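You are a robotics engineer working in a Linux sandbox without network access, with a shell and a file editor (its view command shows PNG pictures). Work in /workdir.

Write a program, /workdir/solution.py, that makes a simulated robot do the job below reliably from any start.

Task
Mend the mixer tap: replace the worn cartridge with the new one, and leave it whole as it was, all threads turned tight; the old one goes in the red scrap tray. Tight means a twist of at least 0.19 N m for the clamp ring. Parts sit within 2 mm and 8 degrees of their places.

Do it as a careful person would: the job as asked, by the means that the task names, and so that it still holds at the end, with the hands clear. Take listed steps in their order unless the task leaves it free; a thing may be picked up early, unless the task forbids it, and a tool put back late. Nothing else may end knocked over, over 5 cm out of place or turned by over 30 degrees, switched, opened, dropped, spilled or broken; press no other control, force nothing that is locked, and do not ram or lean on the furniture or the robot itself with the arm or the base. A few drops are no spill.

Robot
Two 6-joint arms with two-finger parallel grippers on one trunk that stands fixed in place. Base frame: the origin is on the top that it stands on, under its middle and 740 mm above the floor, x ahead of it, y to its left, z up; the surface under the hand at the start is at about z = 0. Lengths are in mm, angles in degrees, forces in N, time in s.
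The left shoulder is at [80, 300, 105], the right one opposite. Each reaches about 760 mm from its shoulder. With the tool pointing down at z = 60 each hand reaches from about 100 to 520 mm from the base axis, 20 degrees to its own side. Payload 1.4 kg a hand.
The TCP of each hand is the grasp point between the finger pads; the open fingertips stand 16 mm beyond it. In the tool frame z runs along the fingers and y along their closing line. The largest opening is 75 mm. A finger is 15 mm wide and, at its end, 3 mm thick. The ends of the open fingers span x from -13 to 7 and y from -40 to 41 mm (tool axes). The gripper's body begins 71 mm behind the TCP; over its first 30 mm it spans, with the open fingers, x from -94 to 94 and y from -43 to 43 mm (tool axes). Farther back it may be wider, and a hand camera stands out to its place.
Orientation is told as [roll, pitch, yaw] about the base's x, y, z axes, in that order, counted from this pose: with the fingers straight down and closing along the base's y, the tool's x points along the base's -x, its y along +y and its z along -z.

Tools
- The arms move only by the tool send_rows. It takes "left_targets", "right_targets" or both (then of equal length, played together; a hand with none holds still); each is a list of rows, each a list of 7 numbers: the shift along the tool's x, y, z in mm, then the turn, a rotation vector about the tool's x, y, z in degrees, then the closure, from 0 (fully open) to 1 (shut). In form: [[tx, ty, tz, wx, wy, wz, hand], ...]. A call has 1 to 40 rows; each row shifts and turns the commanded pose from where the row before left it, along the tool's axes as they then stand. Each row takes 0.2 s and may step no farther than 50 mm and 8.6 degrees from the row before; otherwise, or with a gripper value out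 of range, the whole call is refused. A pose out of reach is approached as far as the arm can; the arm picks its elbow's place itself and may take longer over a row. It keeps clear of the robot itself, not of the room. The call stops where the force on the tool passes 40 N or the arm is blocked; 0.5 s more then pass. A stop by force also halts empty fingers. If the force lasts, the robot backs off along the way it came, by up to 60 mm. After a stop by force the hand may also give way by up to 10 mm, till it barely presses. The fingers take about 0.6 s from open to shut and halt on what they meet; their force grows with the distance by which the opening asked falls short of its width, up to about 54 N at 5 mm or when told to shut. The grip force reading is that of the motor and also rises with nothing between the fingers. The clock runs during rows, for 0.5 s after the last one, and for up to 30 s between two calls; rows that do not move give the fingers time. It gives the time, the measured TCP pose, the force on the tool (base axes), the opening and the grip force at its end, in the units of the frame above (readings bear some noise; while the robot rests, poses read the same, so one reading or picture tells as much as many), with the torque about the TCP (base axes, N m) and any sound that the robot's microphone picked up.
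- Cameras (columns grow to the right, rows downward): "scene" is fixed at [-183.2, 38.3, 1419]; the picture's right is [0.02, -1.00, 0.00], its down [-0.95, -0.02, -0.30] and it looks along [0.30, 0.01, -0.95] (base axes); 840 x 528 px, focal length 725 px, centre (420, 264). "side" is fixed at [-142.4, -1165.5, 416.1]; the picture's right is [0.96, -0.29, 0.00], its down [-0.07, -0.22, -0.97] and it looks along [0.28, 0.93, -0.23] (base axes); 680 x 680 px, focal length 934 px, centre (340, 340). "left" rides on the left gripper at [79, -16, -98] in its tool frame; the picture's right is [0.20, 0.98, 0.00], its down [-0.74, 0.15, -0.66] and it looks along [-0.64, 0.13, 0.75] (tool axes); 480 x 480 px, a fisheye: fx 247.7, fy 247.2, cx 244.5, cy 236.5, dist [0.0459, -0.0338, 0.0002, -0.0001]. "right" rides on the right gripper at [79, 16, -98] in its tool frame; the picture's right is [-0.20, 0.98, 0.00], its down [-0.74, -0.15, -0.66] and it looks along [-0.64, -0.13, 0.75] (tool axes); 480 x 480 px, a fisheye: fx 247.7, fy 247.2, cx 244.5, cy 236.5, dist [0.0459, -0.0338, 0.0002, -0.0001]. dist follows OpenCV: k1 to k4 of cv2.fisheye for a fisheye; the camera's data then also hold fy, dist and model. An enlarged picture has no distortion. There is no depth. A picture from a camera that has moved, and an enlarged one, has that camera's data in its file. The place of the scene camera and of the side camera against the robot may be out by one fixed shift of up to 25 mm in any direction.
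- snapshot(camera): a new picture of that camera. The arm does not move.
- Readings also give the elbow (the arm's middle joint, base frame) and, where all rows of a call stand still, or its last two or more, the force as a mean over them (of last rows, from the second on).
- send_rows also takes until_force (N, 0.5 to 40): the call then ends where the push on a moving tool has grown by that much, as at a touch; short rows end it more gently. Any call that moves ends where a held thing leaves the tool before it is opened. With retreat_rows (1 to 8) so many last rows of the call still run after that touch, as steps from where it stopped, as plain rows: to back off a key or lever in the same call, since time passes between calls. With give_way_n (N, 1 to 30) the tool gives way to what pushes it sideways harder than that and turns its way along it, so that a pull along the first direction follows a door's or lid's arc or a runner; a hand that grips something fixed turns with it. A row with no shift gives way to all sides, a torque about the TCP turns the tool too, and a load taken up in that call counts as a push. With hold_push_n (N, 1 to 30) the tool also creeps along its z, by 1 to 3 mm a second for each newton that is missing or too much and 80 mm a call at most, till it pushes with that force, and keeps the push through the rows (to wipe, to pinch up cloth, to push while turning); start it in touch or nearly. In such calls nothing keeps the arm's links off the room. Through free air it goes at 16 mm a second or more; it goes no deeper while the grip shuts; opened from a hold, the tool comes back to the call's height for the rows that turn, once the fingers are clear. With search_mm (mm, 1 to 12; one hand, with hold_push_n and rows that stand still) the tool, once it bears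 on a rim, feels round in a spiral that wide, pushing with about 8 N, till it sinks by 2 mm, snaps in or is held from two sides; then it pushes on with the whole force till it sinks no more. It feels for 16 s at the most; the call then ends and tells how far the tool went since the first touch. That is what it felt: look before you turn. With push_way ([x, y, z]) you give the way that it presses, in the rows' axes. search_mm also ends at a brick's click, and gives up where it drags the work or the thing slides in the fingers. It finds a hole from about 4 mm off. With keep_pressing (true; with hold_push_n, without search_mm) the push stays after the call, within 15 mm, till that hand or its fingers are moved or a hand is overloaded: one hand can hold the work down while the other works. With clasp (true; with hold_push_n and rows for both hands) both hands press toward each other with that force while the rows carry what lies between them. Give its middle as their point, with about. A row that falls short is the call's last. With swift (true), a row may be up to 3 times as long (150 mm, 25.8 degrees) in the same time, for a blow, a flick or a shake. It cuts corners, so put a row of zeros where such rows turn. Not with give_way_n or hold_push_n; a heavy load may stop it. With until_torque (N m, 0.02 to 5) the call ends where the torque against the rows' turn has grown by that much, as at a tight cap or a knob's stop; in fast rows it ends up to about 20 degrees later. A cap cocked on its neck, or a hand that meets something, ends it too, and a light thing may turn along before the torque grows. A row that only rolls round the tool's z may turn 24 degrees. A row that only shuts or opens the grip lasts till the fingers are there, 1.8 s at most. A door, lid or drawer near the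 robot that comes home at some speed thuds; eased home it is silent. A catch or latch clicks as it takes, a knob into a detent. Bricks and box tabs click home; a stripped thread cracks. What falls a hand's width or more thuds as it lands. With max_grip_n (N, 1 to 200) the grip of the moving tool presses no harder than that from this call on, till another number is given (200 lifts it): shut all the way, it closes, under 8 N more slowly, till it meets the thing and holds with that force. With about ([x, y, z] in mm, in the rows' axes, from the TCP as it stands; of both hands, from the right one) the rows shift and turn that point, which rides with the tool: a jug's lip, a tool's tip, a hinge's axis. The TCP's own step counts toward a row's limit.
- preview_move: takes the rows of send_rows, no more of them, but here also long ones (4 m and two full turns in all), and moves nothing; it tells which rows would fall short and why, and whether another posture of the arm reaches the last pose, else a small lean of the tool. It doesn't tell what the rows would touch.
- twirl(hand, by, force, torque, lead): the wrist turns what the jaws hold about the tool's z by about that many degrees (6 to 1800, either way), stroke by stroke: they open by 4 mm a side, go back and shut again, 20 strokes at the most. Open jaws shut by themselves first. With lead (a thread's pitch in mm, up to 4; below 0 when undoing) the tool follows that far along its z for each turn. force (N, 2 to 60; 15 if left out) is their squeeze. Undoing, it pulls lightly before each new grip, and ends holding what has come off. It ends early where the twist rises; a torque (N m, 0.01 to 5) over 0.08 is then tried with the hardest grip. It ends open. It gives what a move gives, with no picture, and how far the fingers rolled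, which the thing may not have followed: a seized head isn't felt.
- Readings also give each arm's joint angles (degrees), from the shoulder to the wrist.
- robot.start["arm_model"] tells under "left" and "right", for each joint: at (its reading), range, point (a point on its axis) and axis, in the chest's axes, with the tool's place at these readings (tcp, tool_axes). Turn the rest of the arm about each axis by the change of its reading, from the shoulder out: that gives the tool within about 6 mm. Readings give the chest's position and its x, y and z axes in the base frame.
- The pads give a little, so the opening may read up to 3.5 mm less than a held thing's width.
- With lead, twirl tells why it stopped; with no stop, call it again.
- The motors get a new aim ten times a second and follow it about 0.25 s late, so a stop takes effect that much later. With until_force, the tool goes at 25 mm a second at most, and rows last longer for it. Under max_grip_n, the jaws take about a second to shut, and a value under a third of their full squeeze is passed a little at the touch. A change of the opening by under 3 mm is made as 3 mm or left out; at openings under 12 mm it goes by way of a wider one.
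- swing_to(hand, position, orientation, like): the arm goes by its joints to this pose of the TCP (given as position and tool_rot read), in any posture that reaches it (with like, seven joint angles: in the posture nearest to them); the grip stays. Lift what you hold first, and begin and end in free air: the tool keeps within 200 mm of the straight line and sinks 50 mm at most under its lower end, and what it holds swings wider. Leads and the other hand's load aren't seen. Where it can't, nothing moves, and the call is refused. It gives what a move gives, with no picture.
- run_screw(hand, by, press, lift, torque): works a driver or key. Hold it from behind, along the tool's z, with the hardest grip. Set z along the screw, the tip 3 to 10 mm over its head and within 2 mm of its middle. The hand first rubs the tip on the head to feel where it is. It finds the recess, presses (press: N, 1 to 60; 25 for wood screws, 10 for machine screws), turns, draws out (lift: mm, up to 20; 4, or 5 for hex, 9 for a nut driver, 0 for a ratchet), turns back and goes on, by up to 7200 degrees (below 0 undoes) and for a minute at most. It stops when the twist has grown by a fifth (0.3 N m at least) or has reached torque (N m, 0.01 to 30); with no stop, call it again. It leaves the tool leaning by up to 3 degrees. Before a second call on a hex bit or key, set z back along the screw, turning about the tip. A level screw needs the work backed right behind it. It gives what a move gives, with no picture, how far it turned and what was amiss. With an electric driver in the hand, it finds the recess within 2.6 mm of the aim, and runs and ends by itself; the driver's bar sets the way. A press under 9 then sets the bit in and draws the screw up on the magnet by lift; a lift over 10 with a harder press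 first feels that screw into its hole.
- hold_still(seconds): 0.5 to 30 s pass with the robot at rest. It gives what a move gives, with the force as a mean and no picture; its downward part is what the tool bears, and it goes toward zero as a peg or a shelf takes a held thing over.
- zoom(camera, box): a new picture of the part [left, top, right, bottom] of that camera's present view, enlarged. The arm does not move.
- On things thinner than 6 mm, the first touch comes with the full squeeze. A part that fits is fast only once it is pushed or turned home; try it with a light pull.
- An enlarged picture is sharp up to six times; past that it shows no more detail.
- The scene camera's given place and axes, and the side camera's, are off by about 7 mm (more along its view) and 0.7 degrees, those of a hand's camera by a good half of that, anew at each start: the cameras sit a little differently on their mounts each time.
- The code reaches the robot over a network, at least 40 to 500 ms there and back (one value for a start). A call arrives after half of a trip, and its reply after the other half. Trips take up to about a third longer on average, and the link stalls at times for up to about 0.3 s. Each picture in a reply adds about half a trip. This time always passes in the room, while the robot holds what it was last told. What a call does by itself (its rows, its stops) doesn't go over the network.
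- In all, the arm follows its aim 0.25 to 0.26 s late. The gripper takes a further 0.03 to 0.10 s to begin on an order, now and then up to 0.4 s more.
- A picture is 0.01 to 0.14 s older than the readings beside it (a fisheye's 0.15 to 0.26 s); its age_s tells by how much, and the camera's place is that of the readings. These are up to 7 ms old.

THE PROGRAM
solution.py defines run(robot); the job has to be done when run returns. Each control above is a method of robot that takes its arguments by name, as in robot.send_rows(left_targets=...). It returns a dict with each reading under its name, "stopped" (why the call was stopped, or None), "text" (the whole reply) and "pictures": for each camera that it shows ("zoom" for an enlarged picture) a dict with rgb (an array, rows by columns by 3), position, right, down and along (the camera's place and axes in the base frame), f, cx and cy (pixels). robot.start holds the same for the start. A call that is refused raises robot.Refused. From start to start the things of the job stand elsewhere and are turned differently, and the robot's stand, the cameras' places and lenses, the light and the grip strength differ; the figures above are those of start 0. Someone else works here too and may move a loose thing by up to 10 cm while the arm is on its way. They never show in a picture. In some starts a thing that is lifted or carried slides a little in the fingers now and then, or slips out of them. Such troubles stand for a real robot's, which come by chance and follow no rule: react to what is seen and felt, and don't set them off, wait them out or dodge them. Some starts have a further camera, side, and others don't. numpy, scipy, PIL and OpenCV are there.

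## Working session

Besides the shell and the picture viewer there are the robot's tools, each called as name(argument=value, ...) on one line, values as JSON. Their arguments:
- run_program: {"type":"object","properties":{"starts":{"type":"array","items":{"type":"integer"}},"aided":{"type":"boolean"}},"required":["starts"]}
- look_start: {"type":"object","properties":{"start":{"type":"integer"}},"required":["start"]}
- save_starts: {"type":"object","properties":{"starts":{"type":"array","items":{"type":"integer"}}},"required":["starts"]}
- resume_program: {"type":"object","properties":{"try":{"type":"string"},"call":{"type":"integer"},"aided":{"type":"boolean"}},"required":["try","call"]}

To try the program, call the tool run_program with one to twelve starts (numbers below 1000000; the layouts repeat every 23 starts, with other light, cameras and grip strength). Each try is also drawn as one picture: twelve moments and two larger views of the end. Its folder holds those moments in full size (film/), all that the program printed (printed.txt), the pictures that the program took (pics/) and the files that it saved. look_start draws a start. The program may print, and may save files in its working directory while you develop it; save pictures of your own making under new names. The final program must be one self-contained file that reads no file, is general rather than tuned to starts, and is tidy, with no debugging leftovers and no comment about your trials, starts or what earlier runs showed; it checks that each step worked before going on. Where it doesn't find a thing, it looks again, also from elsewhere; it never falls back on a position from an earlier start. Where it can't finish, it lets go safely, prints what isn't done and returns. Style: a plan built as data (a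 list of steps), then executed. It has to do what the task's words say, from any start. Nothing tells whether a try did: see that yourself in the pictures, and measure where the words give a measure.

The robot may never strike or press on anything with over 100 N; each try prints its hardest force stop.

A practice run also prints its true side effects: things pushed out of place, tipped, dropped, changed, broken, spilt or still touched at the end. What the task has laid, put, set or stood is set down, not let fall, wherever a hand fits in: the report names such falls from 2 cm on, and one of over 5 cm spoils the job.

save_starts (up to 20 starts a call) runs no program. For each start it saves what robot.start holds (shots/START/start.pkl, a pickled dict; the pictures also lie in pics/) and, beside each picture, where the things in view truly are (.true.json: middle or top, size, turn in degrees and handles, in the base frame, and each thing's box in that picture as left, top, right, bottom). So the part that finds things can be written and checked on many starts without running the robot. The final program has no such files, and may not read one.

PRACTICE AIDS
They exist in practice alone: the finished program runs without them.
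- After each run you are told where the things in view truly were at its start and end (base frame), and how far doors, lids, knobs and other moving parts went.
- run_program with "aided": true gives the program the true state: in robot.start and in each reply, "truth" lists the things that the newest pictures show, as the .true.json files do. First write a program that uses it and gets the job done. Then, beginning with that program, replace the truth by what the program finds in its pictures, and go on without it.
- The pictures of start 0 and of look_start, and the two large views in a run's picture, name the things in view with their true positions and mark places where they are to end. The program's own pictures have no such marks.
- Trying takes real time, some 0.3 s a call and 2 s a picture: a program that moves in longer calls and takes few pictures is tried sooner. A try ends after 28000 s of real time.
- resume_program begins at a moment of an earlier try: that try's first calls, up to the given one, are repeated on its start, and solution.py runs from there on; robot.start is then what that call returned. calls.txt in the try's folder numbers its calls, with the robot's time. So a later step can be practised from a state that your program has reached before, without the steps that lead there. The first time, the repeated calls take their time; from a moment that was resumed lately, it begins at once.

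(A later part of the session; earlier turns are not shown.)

run_program(starts=[273,254,280,283,285,288,289,290,291,293,295,297], aided=true)

```text
start 273: the program ran to its end; ended at 900 s after 507 calls; force stops 0; side effects: none; picture: runs/049_start273/film.png
truly, at the start (base frame, mm): mixer tap body middle [245.0, -172.0, 58.0], turned -114.0 degrees; new cartridge middle [178.0, -388.0, 38.0], turned -162.0 degrees; dome cover middle [270.0, -183.0, 113.0], turned -114.0 degrees; tap lever middle [245.0, -172.0, 146.0], turned -114.0 degrees; scrap top [331.0, -406.0, 12.0], turned -98.0 degrees; mixer tap board middle [320.0, -207.0, 12.0], turned -98.0 degrees; red scrap tray middle [331.0, -406.0, 22.0], turned -98.0 degrees; mixer tap leaflet middle [635.0, 155.0, 133.0], turned -90.0 degrees; green t-shirt middle [361.0, -702.0, 32.0], its own corners (two of the hem, then the upper outer ends) [[365.0, -781.0, 1.0], [357.0, -709.0, 1.0], [459.0, -653.0, 1.0], [284.0, -757.0, 1.0]], the middle of its top edge [383.0, -618.0, 5.0], 20% lying open
truly, at the end (base frame, mm): mixer tap body middle [246.0, -172.0, 58.0], turned -114.0 degrees; new cartridge middle [272.0, -183.0, 116.0], turned -115.0 degrees; dome cover middle [271.0, -183.0, 113.0], turned -114.0 degrees; tap lever middle [246.0, -172.0, 146.0], turned -115.0 degrees; worn cartridge middle [340.0, -411.0, 42.0], turned 157.0 degrees; scrap top [336.0, -408.0, 12.0], turned -98.0 degrees; mixer tap leaflet middle [635.0, 155.0, 133.0], turned -90.0 degrees; green t-shirt middle [361.0, -702.0, 32.0], its own corners (two of the hem, then the upper outer ends) [[365.0, -781.0, 1.0], [357.0, -709.0, 1.0], [459.0, -653.0, 1.0], [284.0, -757.0, 1.0]],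 the middle of its top edge [383.0, -618.0, 5.0], 20% lying open; red scrap tray middle [336.0, -408.0, 22.0], turned -98.0 degrees
truly, parts that move: fold-out airer turns from 0 (shut) to 90 (open) degrees: 0 at the start, 0 to 0 on the way, 0 at the end
The tap is mended and the worn cartridge is in the scrap tray.

start 254: the program ran to its end; ended at 1164 s after 602 calls; force stops 0; side effects: none; picture: runs/049_start254/film.png
truly, at the start (base frame, mm): mixer tap body middle [288.0, -99.0, 58.0], turned -113.0 degrees; new cartridge middle [250.0, -369.0, 38.0], turned 150.0 degrees; dome cover middle [313.0, -110.0, 113.0], turned -113.0 degrees; tap lever middle [288.0, -99.0, 146.0], turned -113.0 degrees; scrap top [332.0, -273.0, 12.0], turned 170.0 degrees; red scrap tray middle [332.0, -273.0, 22.0], turned 170.0 degrees; mixer tap board middle [337.0, -162.0, 12.0], turned -90.0 degrees; mixer tap leaflet middle [613.0, 204.0, 133.0], turned -92.0 degrees; green t-shirt middle [361.0, -652.0, 32.0], its own corners (two of the hem, then the upper outer ends) [[365.0, -731.0, 1.0], [357.0, -659.0, 1.0], [459.0, -603.0, 1.0], [284.0, -707.0, 1.0]], the middle of its top edge [383.0, -568.0, 5.0], 20% lying open
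truly, at the end (base frame, mm): mixer tap body middle [289.0, -99.0, 58.0], turned -113.0 degrees; new cartridge middle [315.0, -110.0, 116.0], turned -113.0 degrees; dome cover middle [315.0, -110.0, 113.0], turned -112.0 degrees; tap lever middle [289.0, -99.0, 146.0], turned -113.0 degrees; worn cartridge middle [351.0, -298.0, 42.0], turned -172.0 degrees; scrap top [347.0, -297.0, 12.0], turned 158.0 degrees; mixer tap leaflet middle [613.0, 204.0, 133.0], turned -92.0 degrees; green t-shirt middle [361.0, -652.0, 32.0], its own corners (two of the hem, then the upper outer ends) [[365.0, -731.0, 1.0], [357.0, -659.0, 1.0], [459.0, -603.0, 1.0], [284.0, -707.0, 1.0]], the middle of its top edge [383.0, -568.0, 5.0], 20% lying open
truly, parts that move: fold-out airer turns from 0 (shut) to 90 (open) degrees: 0 at the start, 0 to 0 on the way, 0 at the end
TROUBLE 6_0 stopped in row 12 (right hand): the held thing left the tool
TROUBLE 9_0 stopped in row 6 (right hand): the held thing left the tool;
The tap is mended and the worn cartridge is in the scrap tray.

start 280: the program ran to its end; ended at 899 s after 522 calls; force stops 0; side effects: none; picture: runs/049_start280/film.png
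truly, at the start (base frame, mm): mixer tap body middle [293.0, -97.0, 58.0], turned -95.0 degrees; new cartridge middle [155.0, -119.0, 30.0], turned -138.0 degrees; dome cover middle [320.0, -100.0, 113.0], turned -95.0 degrees; tap lever middle [293.0, -97.0, 146.0], turned -95.0 degrees; scrap top [322.0, -288.0, 12.0], turned 48.0 degrees; red scrap tray middle [322.0, -288.0, 22.0], turned 48.0 degrees; mixer tap board middle [338.0, -143.0, 12.0], turned -90.0 degrees; mixer tap leaflet middle [624.0, 261.0, 133.0], turned -92.0 degrees; green t-shirt middle [361.0, -602.0, 32.0], its own corners (two of the hem, then the upper outer ends) [[365.0, -681.0, 1.0], [357.0, -609.0, 1.0], [459.0, -553.0, 1.0], [284.0, -657.0, 1.0]], the middle of its top edge [383.0, -518.0, 5.0], 20% lying open
truly, at the end (base frame, mm): mixer tap body middle [294.0, -97.0, 58.0], turned -95.0 degrees; new cartridge middle [322.0, -99.0, 116.0], turned -95.0 degrees; dome cover middle [322.0, -99.0, 113.0], turned -94.0 degrees; tap lever middle [294.0, -97.0, 146.0], turned -95.0 degrees; worn cartridge middle [329.0, -290.0, 42.0], turned -87.0 degrees; scrap top [324.0, -288.0, 12.0], turned 48.0 degrees; mixer tap leaflet middle [624.0, 261.0, 133.0], turned -92.0 degrees; green t-shirt middle [361.0, -602.0, 32.0], its own corners (two of the hem, then the upper outer ends) [[365.0, -681.0, 1.0], [357.0, -609.0, 1.0], [459.0, -553.0, 1.0], [284.0, -657.0, 1.0]], the middle of its top edge [383.0, -518.0, 5.0], 20% lying open
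truly, parts that move: fold-out airer turns from 0 (shut) to 90 (open) degrees: 0 at the start, 0 to 0 on the way, 0 at the end
The tap is mended and the worn cartridge is in the scrap tray.

start 283: the program ran to its end; ended at 1059 s after 521 calls; force stops 0; side effects: none; picture: runs/049_start283/film.png
truly, at the start (base frame, mm): mixer tap body middle [322.0, -148.0, 58.0], turned -92.0 degrees; new cartridge middle [249.0, -277.0, 38.0], turned 145.0 degrees; dome cover middle [350.0, -149.0, 113.0], turned -92.0 degrees; tap lever middle [322.0, -148.0, 146.0], turned -92.0 degrees; scrap top [349.0, -368.0, 12.0], turned -87.0 degrees; red scrap tray middle [349.0, -368.0, 22.0], turned -87.0 degrees; mixer tap board middle [298.0, -175.0, 12.0], turned -87.0 degrees; mixer tap leaflet middle [634.0, 157.0, 133.0], turned -89.0 degrees; green t-shirt middle [361.0, -702.0, 32.0], its own corners (two of the hem, then the upper outer ends) [[365.0, -781.0, 1.0], [357.0, -709.0, 1.0], [459.0, -653.0, 1.0], [284.0, -757.0, 1.0]], the middle of its top edge [383.0, -618.0, 5.0], 20% lying open
truly, at the end (base frame, mm): mixer tap body middle [324.0, -148.0, 58.0], turned -92.0 degrees; new cartridge middle [351.0, -149.0, 116.0], turned 88.0 degrees; dome cover middle [351.0, -149.0, 113.0], turned -95.0 degrees; tap lever middle [324.0, -148.0, 146.0], turned -92.0 degrees; worn cartridge middle [353.0, -369.0, 42.0], turned -102.0 degrees; scrap top [350.0, -368.0, 12.0], turned -87.0 degrees; mixer tap leaflet middle [634.0, 157.0, 133.0], turned -89.0 degrees; green t-shirt middle [361.0, -702.0, 32.0], its own corners (two of the hem, then the upper outer ends) [[365.0, -781.0, 1.0], [357.0, -709.0, 1.0], [459.0, -653.0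, 1.0], [284.0, -757.0, 1.0]], the middle of its top edge [383.0, -618.0, 5.0], 20% lying open
The tap is mended and the worn cartridge is in the scrap tray.

start 285: the program ran to its end; ended at 910 s after 542 calls; force stops 0; side effects: none; picture: runs/049_start285/film.png
truly, at the start (base frame, mm): mixer tap body middle [286.0, -169.0, 58.0], turned -54.0 degrees; new cartridge middle [231.0, -398.0, 38.0], turned 27.0 degrees; dome cover middle [308.0, -152.0, 113.0], turned -54.0 degrees; tap lever middle [286.0, -169.0, 146.0], turned -54.0 degrees; scrap top [334.0, -408.0, 12.0], turned -91.0 degrees; red scrap tray middle [334.0, -408.0, 22.0], turned -91.0 degrees; mixer tap board middle [299.0, -212.0, 12.0], turned -91.0 degrees; mixer tap leaflet middle [650.0, 159.0, 133.0], turned -93.0 degrees; water purifier board middle [310.0, -130.0, -168.0], turned -90.0 degrees; green t-shirt middle [361.0, -702.0, 32.0], its own corners (two of the hem, then the upper outer ends) [[365.0, -781.0, 1.0], [357.0, -709.0, 1.0], [459.0, -653.0, 1.0], [284.0, -757.0, 1.0]], the middle of its top edge [383.0, -618.0, 5.0], 20% lying open
truly, at the end (base frame, mm): mixer tap body middle [287.0, -168.0, 58.0], turned -54.0 degrees; new cartridge middle [310.0, -152.0, 116.0], turned 126.0 degrees; dome cover middle [310.0, -152.0, 113.0], turned -55.0 degrees; tap lever middle [287.0, -168.0, 146.0], turned -54.0 degrees; worn cartridge middle [336.0, -410.0, 42.0], turned -106.0 degrees; scrap top [335.0, -409.0, 12.0], turned -91.0 degrees; mixer tap leaflet middle [650.0, 159.0, 133.0], turned -93.0 degrees; green t-shirt middle [361.0, -702.0, 32.0], its own corners (two of the hem, then the upper outer ends) [[365.0, -781.0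, 1.0], [357.0, -709.0, 1.0], [459.0, -653.0, 1.0], [284.0, -757.0, 1.0]], the middle of its top edge [383.0, -618.0, 5.0], 20% lying open; red scrap tray middle [335.0, -409.0, 22.0], turned -91.0 degrees
The tap is mended and the worn cartridge is in the scrap tray.

start 288: the program ran to its end; ended at 953 s after 511 calls; force stops 0; side effects: none; picture: runs/049_start288/film.png
truly, at the start (base frame, mm): mixer tap body middle [250.0, -122.0, 58.0], turned -76.0 degrees; new cartridge middle [266.0, -271.0, 38.0], turned 100.0 degrees; dome cover middle [276.0, -116.0, 113.0], turned -76.0 degrees; tap lever middle [250.0, -122.0, 146.0], turned -76.0 degrees; scrap top [347.0, -364.0, 12.0], turned -93.0 degrees; red scrap tray middle [347.0, -364.0, 22.0], turned -93.0 degrees; mixer tap board middle [317.0, -167.0, 12.0], turned -93.0 degrees; mixer tap leaflet middle [657.0, 262.0, 133.0], turned -91.0 degrees; green t-shirt middle [361.0, -602.0, 32.0], its own corners (two of the hem, then the upper outer ends) [[365.0, -681.0, 1.0], [357.0, -609.0, 1.0], [459.0, -553.0, 1.0], [284.0, -657.0, 1.0]], the middle of its top edge [383.0, -518.0, 5.0], 20% lying open
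truly, at the end (base frame, mm): mixer tap body middle [251.0, -123.0, 58.0], turned -76.0 degrees; new cartridge middle [277.0, -116.0, 116.0], turned 104.0 degrees; dome cover middle [277.0, -116.0, 113.0], turned -79.0 degrees; tap lever middle [251.0, -123.0, 146.0], turned -75.0 degrees; worn cartridge middle [350.0, -369.0, 42.0], turned -108.0 degrees; scrap top [348.0, -364.0, 12.0], turned -93.0 degrees; mixer tap leaflet middle [657.0, 262.0, 133.0], turned -91.0 degrees; green t-shirt middle [361.0, -602.0, 32.0], its own corners (two of the hem, then the upper outer ends) [[365.0, -681.0, 1.0], [357.0, -609.0, 1.0], [459.0, -553.0, 1.0], [284.0, -657.0, 1.0]], the middle of its top edge [383.0, -518.0, 5.0], 20% lying open
The tap is mended and the worn cartridge is in the scrap tray.

start 289: the program ran to its end; ended at 898 s after 526 calls; force stops 0; side effects: none; picture: runs/049_start289/film.png
truly, at the start (base frame, mm): mixer tap body middle [350.0, -232.0, 58.0], turned -105.0 degrees; new cartridge middle [200.0, -441.0, 38.0], turned 103.0 degrees; dome cover middle [377.0, -239.0, 113.0], turned -105.0 degrees; tap lever middle [350.0, -232.0, 146.0], turned -105.0 degrees; scrap top [377.0, -436.0, 12.0], turned -87.0 degrees; mixer tap board middle [328.0, -243.0, 12.0], turned -87.0 degrees; red scrap tray middle [377.0, -436.0, 22.0], turned -87.0 degrees; mixer tap leaflet middle [634.0, 168.0, 133.0], turned -88.0 degrees; water purifier board middle [310.0, -130.0, -168.0], turned -90.0 degrees; green t-shirt middle [361.0, -702.0, 32.0], its own corners (two of the hem, then the upper outer ends) [[365.0, -781.0, 1.0], [357.0, -709.0, 1.0], [459.0, -653.0, 1.0], [284.0, -757.0, 1.0]], the middle of its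 top edge [383.0, -618.0, 5.0], 20% lying open
truly, at the end (base frame, mm): mixer tap body middle [352.0, -233.0, 58.0], turned -105.0 degrees; new cartridge middle [378.0, -240.0, 116.0], turned 75.0 degrees; dome cover middle [378.0, -240.0, 113.0], turned -106.0 degrees; tap lever middle [352.0, -233.0, 146.0], turned -105.0 degrees; worn cartridge middle [382.0, -441.0, 42.0], turned -117.0 degrees; scrap top [378.0, -436.0, 12.0], turned -87.0 degrees; mixer tap leaflet middle [634.0, 168.0, 133.0], turned -88.0 degrees; green t-shirt middle [361.0, -702.0, 32.0], its own corners (two of the hem, then the upper outer ends) [[365.0, -781.0, 1.0], [357.0, -709.0, 1.0], [459.0, -653.0, 1.0], [284.0, -757.0, 1.0]], the middle of its top edge [383.0, -618.0, 5.0], 20% lying open; red scrap tray middle [378.0, -436.0, 22.0], turned -87.0 degrees
The tap is mended and the worn cartridge is in the scrap tray.

start 290: the program ran to its end; ended at 953 s after 523 calls; force stops 0; side effects: none; picture: runs/049_start290/film.png
truly, at the start (base frame, mm): mixer tap body middle [280.0, -112.0, 58.0], turned -121.0 degrees; new cartridge middle [377.0, -257.0, 38.0], turned -74.0 degrees; dome cover middle [303.0, -126.0, 113.0], turned -121.0 degrees; tap lever middle [280.0, -112.0, 146.0], turned -121.0 degrees; scrap top [261.0, -417.0, 12.0], turned 14.0 degrees; mixer tap board middle [333.0, -196.0, 12.0], turned -89.0 degrees; red scrap tray middle [261.0, -417.0, 22.0], turned 14.0 degrees; mixer tap leaflet middle [636.0, 165.0, 133.0], turned -90.0 degrees; water purifier board middle [310.0, -130.0, -168.0], turned -90.0 degrees; green t-shirt middle [361.0, -702.0, 32.0], its own corners (two of the hem, then the upper outer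 ends) [[365.0, -781.0, 1.0], [357.0, -709.0, 1.0], [459.0, -653.0, 1.0], [284.0, -757.0, 1.0]], the middle of its top edge [383.0, -618.0, 5.0], 20% lying open
truly, at the end (base frame, mm): mixer tap body middle [283.0, -119.0, 58.0], turned -117.0 degrees; new cartridge middle [307.0, -131.0, 116.0], turned -117.0 degrees; dome cover middle [307.0, -131.0, 113.0], turned -133.0 degrees; tap lever middle [283.0, -119.0, 146.0], turned -117.0 degrees; worn cartridge middle [266.0, -421.0, 42.0], turned 149.0 degrees; scrap top [264.0, -418.0, 12.0], turned 14.0 degrees; mixer tap leaflet middle [636.0, 165.0, 133.0], turned -90.0 degrees; red scrap tray middle [264.0, -418.0, 22.0], turned 14.0 degrees; green t-shirt middle [361.0, -702.0, 32.0], its own corners (two of the hem, then the upper outer ends) [[365.0, -781.0, 1.0], [357.0, -709.0, 1.0], [459.0, -653.0, 1.0], [284.0, -757.0, 1.0]], the middle of its top edge [383.0, -618.0, 5.0], 20% lying open
TROUBLE 9_0 the clamp ring is not where it was
The tap is mended and the worn cartridge is in the scrap tray.

start 291: the program ran to its end; ended at 894 s after 521 calls; force stops 0; side effects: none; picture: runs/049_start291/film.png
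truly, at the start (base frame, mm): mixer tap body middle [325.0, -110.0, 58.0], turned -73.0 degrees; new cartridge middle [263.0, -264.0, 38.0], turned 3.0 degrees; dome cover middle [351.0, -102.0, 113.0], turned -73.0 degrees; tap lever middle [325.0, -110.0, 146.0], turned -73.0 degrees; scrap top [362.0, -323.0, 12.0], turned -93.0 degrees; red scrap tray middle [362.0, -323.0, 22.0], turned -93.0 degrees; mixer tap board middle [332.0, -127.0, 12.0], turned -93.0 degrees; mixer tap leaflet middle [630.0, 213.0, 133.0], turned -94.0 degrees; green t-shirt middle [361.0, -652.0, 32.0], its own corners (two of the hem, then the upper outer ends) [[365.0, -731.0, 1.0], [357.0, -659.0, 1.0], [459.0, -603.0, 1.0], [284.0, -707.0, 1.0]], the middle of its top edge [383.0, -568.0, 5.0], 20% lying open
truly, at the end (base frame, mm): mixer tap body middle [326.0, -110.0, 58.0], turned -73.0 degrees; new cartridge middle [352.0, -102.0, 116.0], turned -73.0 degrees; dome cover middle [352.0, -102.0, 113.0], turned -74.0 degrees; tap lever middle [326.0, -110.0, 146.0], turned -74.0 degrees; worn cartridge middle [369.0, -323.0, 42.0], turned -93.0 degrees; scrap top [364.0, -323.0, 12.0], turned -93.0 degrees; mixer tap leaflet middle [630.0, 213.0, 133.0], turned -94.0 degrees; green t-shirt middle [361.0, -652.0, 32.0], its own corners (two of the hem, then the upper outer ends) [[365.0, -731.0, 1.0], [357.0, -659.0, 1.0], [459.0, -603.0, 1.0], [284.0, -707.0, 1.0]], the middle of its top edge [383.0, -568.0, 5.0], 20% lying open; mixer tap board middle [332.0, -127.0, 12.0], turned -93.0 degrees
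truly, parts that move: fold-out airer turns from 0 (shut) to 90 (open) degrees: 0 at the start, 0 to 0 on the way, 0 at the end
The tap is mended and the worn cartridge is in the scrap tray.

start 293: the program ran to its end; ended at 995 s after 537 calls; force stops 0; side effects: none; picture: runs/049_start293/film.png
truly, at the start (base frame, mm): mixer tap body middle [292.0, -89.0, 58.0], turned -84.0 degrees; new cartridge middle [200.0, -349.0, 38.0], turned -113.0 degrees; dome cover middle [319.0, -86.0, 113.0], turned -84.0 degrees; tap lever middle [292.0, -89.0, 146.0], turned -84.0 degrees; scrap top [331.0, -373.0, 12.0], turned -90.0 degrees; red scrap tray middle [331.0, -373.0, 22.0], turned -90.0 degrees; mixer tap board middle [292.0, -177.0, 12.0], turned -90.0 degrees; mixer tap leaflet middle [619.0, 157.0, 133.0], turned -92.0 degrees; water purifier board middle [310.0, -130.0, -168.0], turned -90.0 degrees; green t-shirt middle [361.0, -702.0, 32.0], its own corners (two of the hem, then the upper outer ends) [[365.0, -781.0, 1.0], [357.0, -709.0, 1.0], [459.0, -653.0, 1.0], [284.0, -757.0, 1.0]], the middle of its top edge [383.0, -618.0, 5.0], 20% lying open
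truly, at the end (base frame, mm): mixer tap body middle [296.0, -90.0, 58.0], turned -81.0 degrees; new cartridge middle [323.0, -86.0, 116.0], turned -81.0 degrees; dome cover middle [323.0, -86.0, 113.0], turned -81.0 degrees; tap lever middle [296.0, -90.0, 146.0], turned -82.0 degrees; worn cartridge middle [335.0, -375.0, 42.0], turned -105.0 degrees; scrap top [332.0, -373.0, 12.0], turned -90.0 degrees; mixer tap leaflet middle [619.0, 157.0, 133.0], turned -92.0 degrees; green t-shirt middle [361.0, -702.0, 32.0], its own corners (two of the hem, then the upper outer ends) [[365.0, -781.0, 1.0], [357.0, -709.0, 1.0], [459.0, -653.0, 1.0], [284.0, -757.0, 1.0]], the middle of its top edge [383.0, -618.0, 5.0], 20% lying open; red scrap tray middle [332.0, -373.0, 22.0], turned -90.0 degrees
TROUBLE 5_0 stopped in row 4 (right hand): the held thing left the tool;
The tap is mended and the worn cartridge is in the scrap tray.

start 295: the program ran to its end; ended at 889 s after 528 calls; force stops 0; side effects: none; picture: runs/049_start295/film.png
truly, at the start (base frame, mm): mixer tap body middle [324.0, -114.0, 58.0], turned -68.0 degrees; new cartridge middle [115.0, -155.0, 30.0], turned 33.0 degrees; dome cover middle [350.0, -104.0, 113.0], turned -68.0 degrees; tap lever middle [325.0, -114.0, 146.0], turned -68.0 degrees; scrap top [370.0, -315.0, 12.0], turned -90.0 degrees; red scrap tray middle [370.0, -315.0, 22.0], turned -90.0 degrees; mixer tap board middle [330.0, -120.0, 12.0], turned -90.0 degrees; mixer tap leaflet middle [625.0, 253.0, 133.0], turned -89.0 degrees; green t-shirt middle [361.0, -602.0, 32.0], its own corners (two of the hem, then the upper outer ends) [[365.0, -681.0, 1.0], [357.0, -609.0, 1.0], [459.0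, -553.0, 1.0], [284.0, -657.0, 1.0]], the middle of its top edge [383.0, -518.0, 5.0], 20% lying open
truly, at the end (base frame, mm): mixer tap body middle [326.0, -114.0, 58.0], turned -68.0 degrees; new cartridge middle [352.0, -104.0, 116.0], turned -68.0 degrees; dome cover middle [351.0, -104.0, 113.0], turned -67.0 degrees; tap lever middle [326.0, -114.0, 146.0], turned -68.0 degrees; worn cartridge middle [376.0, -317.0, 42.0], turned -90.0 degrees; scrap top [372.0, -315.0, 12.0], turned -90.0 degrees; mixer tap leaflet middle [625.0, 253.0, 133.0], turned -89.0 degrees; green t-shirt middle [361.0, -602.0, 32.0], its own corners (two of the hem, then the upper outer ends) [[365.0, -681.0, 1.0], [357.0, -609.0, 1.0], [459.0, -553.0, 1.0], [284.0, -657.0, 1.0]], the middle of its top edge [383.0, -518.0, 5.0], 20% lying open; mixer tap board middle [330.0, -120.0, 12.0], turned -90.0 degrees
The tap is mended and the worn cartridge is in the scrap tray.

start 297: the program ran to its end; ended at 1079 s after 521 calls; force stops 0; side effects: none; picture: runs/049_start297/film.png
truly, at the start (base frame, mm): mixer tap body middle [269.0, -124.0, 58.0], turned -76.0 degrees; new cartridge middle [265.0, -301.0, 38.0], turned -18.0 degrees; dome cover middle [296.0, -117.0, 113.0], turned -76.0 degrees; tap lever middle [269.0, -124.0, 146.0], turned -76.0 degrees; scrap top [362.0, -341.0, 12.0], turned -89.0 degrees; red scrap tray middle [362.0, -341.0, 22.0], turned -89.0 degrees; mixer tap board middle [319.0, -147.0, 12.0], turned -89.0 degrees; mixer tap leaflet middle [656.0, 213.0, 133.0], turned -94.0 degrees; green t-shirt middle [361.0, -652.0, 32.0], its own corners (two of the hem, then the upper outer ends) [[365.0, -731.0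, 1.0], [357.0, -659.0, 1.0], [459.0, -603.0, 1.0], [284.0, -707.0, 1.0]], the middle of its top edge [383.0, -568.0, 5.0], 20% lying open
truly, at the end (base frame, mm): mixer tap body middle [271.0, -123.0, 58.0], turned -76.0 degrees; new cartridge middle [298.0, -117.0, 116.0], turned -76.0 degrees; dome cover middle [298.0, -117.0, 113.0], turned -77.0 degrees; tap lever middle [271.0, -123.0, 146.0], turned -76.0 degrees; worn cartridge middle [371.0, -345.0, 42.0], turned -104.0 degrees; scrap top [367.0, -341.0, 12.0], turned -89.0 degrees; mixer tap leaflet middle [656.0, 213.0, 133.0], turned -94.0 degrees; green t-shirt middle [361.0, -652.0, 32.0], its own corners (two of the hem, then the upper outer ends) [[365.0, -731.0, 1.0], [357.0, -659.0, 1.0], [459.0, -603.0, 1.0], [284.0, -707.0, 1.0]], the middle of its top edge [383.0, -568.0, 5.0], 20% lying open
The tap is mended and the worn cartridge is in the scrap tray.
```

```bash
cd /workdir && cp -r src src_049 && grep -n "TRUE.*tray\|^==\|TROUBLE\|located" runs/049_start254/log.txt | cut -c1-130; echo; grep -h "hunt scrap tray" runs/049_start*/log.txt | awk '{printf "%s/%s ", $6,$9}'; echo; grep -h "scrap tray on table" runs/049_start*/log.txt | awk '{printf "%s ", $6}'; echo; awk '/^== 5/{f=1} /^== 7/{f=0} f' runs/049_start293/log.txt | grep -v "^  #\|^settle" | tail -32 | cut -c1-150
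```

```text
1:== 0 find the tap call 0 real 0 cpu 1
6:      TRUE 1 red scrap tray [ 332. -273.   22.  170.    0.]
8:located tap table [ 326.8 -106.4   83. ] yaw 157 lean 0
9:== 1 calibrate the arm at the tap call 2 real 82 cpu 16
24:== 2 find the board, the tray and the new cartridge call 18 real 118 cpu 19
29:located board table [ 341.8 -160.9    4. ] yaw 1 lean 0
32:located scrap tray table [ 336.5 -272.1   22. ] yaw 171 lean 0
41:located new cartridge table [ 254.8 -366.3   38. ] yaw -16 lean 0
42:== 3 take the lever off call 44 real 177 cpu 30
68:== 4 take the dome cover off call 72 real 236 cpu 32
96:== 5 unscrew the clamp ring call 103 real 306 cpu 35
159:== 6 lay the clamp ring aside call 192 real 630 cpu 44
164:TROUBLE 6_0 stopped in row 12 (right hand): the held thing left the tool; the commanded pose is now the measured one call 195
168:      TRUE 202 red scrap tray [ 344. -297.   22.  158.    0.]
196:located clamp ring table [ 305.7 -163.1   42.6] yaw -0 lean 178
197:== 7 put the worn cartridge in the scrap tray call 207 real 675 cpu 59
228:== 8 put the new cartridge in call 241 real 758 cpu 61
275:== 9 set the clamp ring on call 286 real 880 cpu 65
378:located clamp ring table [ 434.9 -376.1   35.6] yaw 62 lean 90
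412:located clamp ring table [ 298.1 -388.2   19.7] yaw 165 lean 1
424:TROUBLE 9_0 stopped in row 6 (right hand): the held thing left the tool; the commanded pose is now the measured one call 376
444:located clamp ring table [ 292.6 -387.8   19.6] yaw 90 lean 2
486:== 10 tighten the clamp ring call 424 real 1314 cpu 127
551:== 11 put the dome cover on call 513 real 1613 cpu 133
598:== 12 put the lever on call 558 real 1747 cpu 139
642:== 13 move the hand clear call 600 real 1861 cpu 143
645:== 99 done call 602 real 1872 cpu 143

0.60/0.76 0.56/0.86 0.58/0.87 0.53/0.82 0.49/0.54 0.60/0.84 0.58/0.84 0.57/0.78 0.53/0.56 0.48/0.78 0.46/0.57 0.57/0.88 0.56/0.83 0.68/0.83 0.61/0.86 0.57/0.83 0.70/0.83 
0.68 0.81 0.85 0.81 0.83 0.85 0.84 0.80 0.80 0.82 0.82 0.77 
on ring tilt 0 | t 306.2 [318.9 -82.7 127.2] F [ 0.5  0.  -0.5] T [-0.15, 0.07, -0.02] w 42.5 58.5 
undone z 93.75 rise 1.6 | t 311.4 [321.5 -86.8 128.8] F [-1.2  0.4 -4.2] T [0.41, -0.76, -0.09] w 42.2 57.4 
      TRUE 165 clamp ring [320. -86. 115. 173.   0.]
on ring tilt 0 | t 327.5 [318.2 -82.1 126.4] F [-0.5  0.3 -0.7] T [-0.01, -0.02, 0.06] w 42.2 57.9 
undone z 94.43 rise 2.3 | t 332.6 [322.9 -88.4 128.8] F [-1.1  0.9 -2.1] T [0.2, -0.74, -0.05] w 42.2 58.1 
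on ring tilt 0 | t 346.1 [318.4 -82.2 126.9] F [1.5 1.7 0.2] T [-0.02, 0.06, 0.05] w 42.7 57.9 
undone z 95.18 rise 1.4 | t 351.2 [323.1 -88.7 128.3] F [-1.6  0.9 -3.4] T [0.13, -0.72, -0.03] w 42.5 57.7 
on ring tilt 0 | t 369.8 [318.9 -82.6 128.2] F [-1.1  0.6 -0.2] T [0.02, -0.04, 0.03] w 42.7 57.7 
undone z 95.82 rise 5.6 | t 374.9 [324.2 -90.1 133.8] F [ 0.7 -0.6  0.6] T [-0.01, 0.03, -0.04] w 42.7 58.2 
steer [  0.9   3.1 106.3] [ 0.2 -0.1 -0.3] lag 8 | t 376.2 [323.5 -90.6 138.6] F [-0.3  0.4 -1.9] T [0.02, -0.06, -0.01] w 42.7 58.3 
      call 190 send_rows stopped in row 4 (right hand): the held thing left the tool; the commanded pose is now the measured one []
TROUBLE 5_0 stopped in row 4 (right hand): the held thing left the tool; the commanded pose is now the measured one call 190
trouble | t 377.9 [324.  -90.3 150.5] F [-0.1 -0.1 -0.3] T [-0.02, 0.01, -0.13] w 10.6 58.1 stopped in row 4 (right hand): the held thing left the too
travel [315.9 -90.2 210.1] 18 level 0 spare 6
located clamp ring tap [321.9 -85.4 116.8] yaw 173 lean 0
travel [316.5 -90.2 183.6] 3 level 0 spare 5
on ring tilt 0 | t 413.3 [318.6 -82.3 126.6] F [-0.4  0.1  0.3] T [0.16, -0.17, 0.01] w 42.7 57.8 
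undone z 96.27 rise 7.3 | t 418.4 [324.5 -85.7 133.9] F [ 0.5  0.  -0.5] T [0.07, 0.01, 0.01] w 42.7 57.9 
steer [  1.4  -1.2 108. ] [ 0.3 -0.3 -0. ] lag 7 | t 420.0 [323.2 -87.6 138.3] F [-0.1 -0.7 -2.2] T [0.1, 0.0, 0.01] w 42.7 57.2 
steer [  2.6   0.4 116.3] [ 0.5 -0.4 -0.1] lag 7 | t 421.3 [322.3 -89.2 146.6] F [-1.  -0.5 -2.5] T [0.04, 0.01, 0.03] w 42.7 57.8 
steer [  1.4   1.1 124.8] [ 0.7  0.2 -0.2] lag 6 | t 422.8 [323.4 -89.8 155.1] F [ 0.4 -0.5 -1.5] T [0.02, 0.04, 0.0] w 42.7 57.6 
steer [  1.2   1.5 133.1] [ 0.3  0.4 -0. ] lag 6 | t 424.1 [323.6 -90.3 163.3] F [ 0.3 -0.6 -2.2] T [0.0, -0.01, -0.05] w 42.7 57.6 
steer [ -0.5   0.1 145. ] [-1.8  2.5 -0.2] lag 2 | t 425.4 [324.4 -89.6 175.2] F [0.7 1.7 0.4] T [0.0, 0.02, 0.0] w 42.7 57.2 
== 6 lay the clamp ring aside call 217 real 698 cpu 46
      TRUE 218 mixer tap body [296. -91.  58. -81.   0.]
      TRUE 218 clamp ring [326. -93. 165.  75.   3.]
      TRUE 218 worn cartridge [323. -87. 116. -82.   0.]
travel [265.7  52.3  50.8] 30 level 150 spare 2
      TRUE 221 clamp ring [268.  46.  38.  13.   1.]
      call 223 send_rows stopped in row 7 (right hand): the force on the tool changed by as much as was asked; the commanded pose now lies on the row'
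down 1.5 | t 439.7 [267.6  53.4  32.2] F [ 0.3 -0.2 -0.1] T [0.04, -0.02, 0.0] w 42.7 57.8 stopped in row 7 (right hand): the force on the tool change
      TRUE 227 clamp ring [269.  48.  21.  13.   0.]
```

```bash
cd /workdir && ls && cat dev/final.sh && wc -l src/*
```

```text
__pycache__
dev
final_040.py
pics
runs
shots
solution.py
src
src_025
src_026
src_038
src_039
src_049
start0
v
cd /workdir; cat src/*.py | grep -v '# DEV$' > solution.py; python3 -m py_compile solution.py && python3 -m pyflakes solution.py 2>/dev/null; wc -l solution.py; awk 'length>130' solution.py | wc -l
    7 src/05_head.py
   86 src/10_geometry.py
  132 src/20_shapes.py
  144 src/25_parts.py
  233 src/30_fit.py
  289 src/40_arm.py
  238 src/50_bench.py
  269 src/55_look.py
  147 src/58_grips.py
  436 src/60_job.py
 1981 total
```

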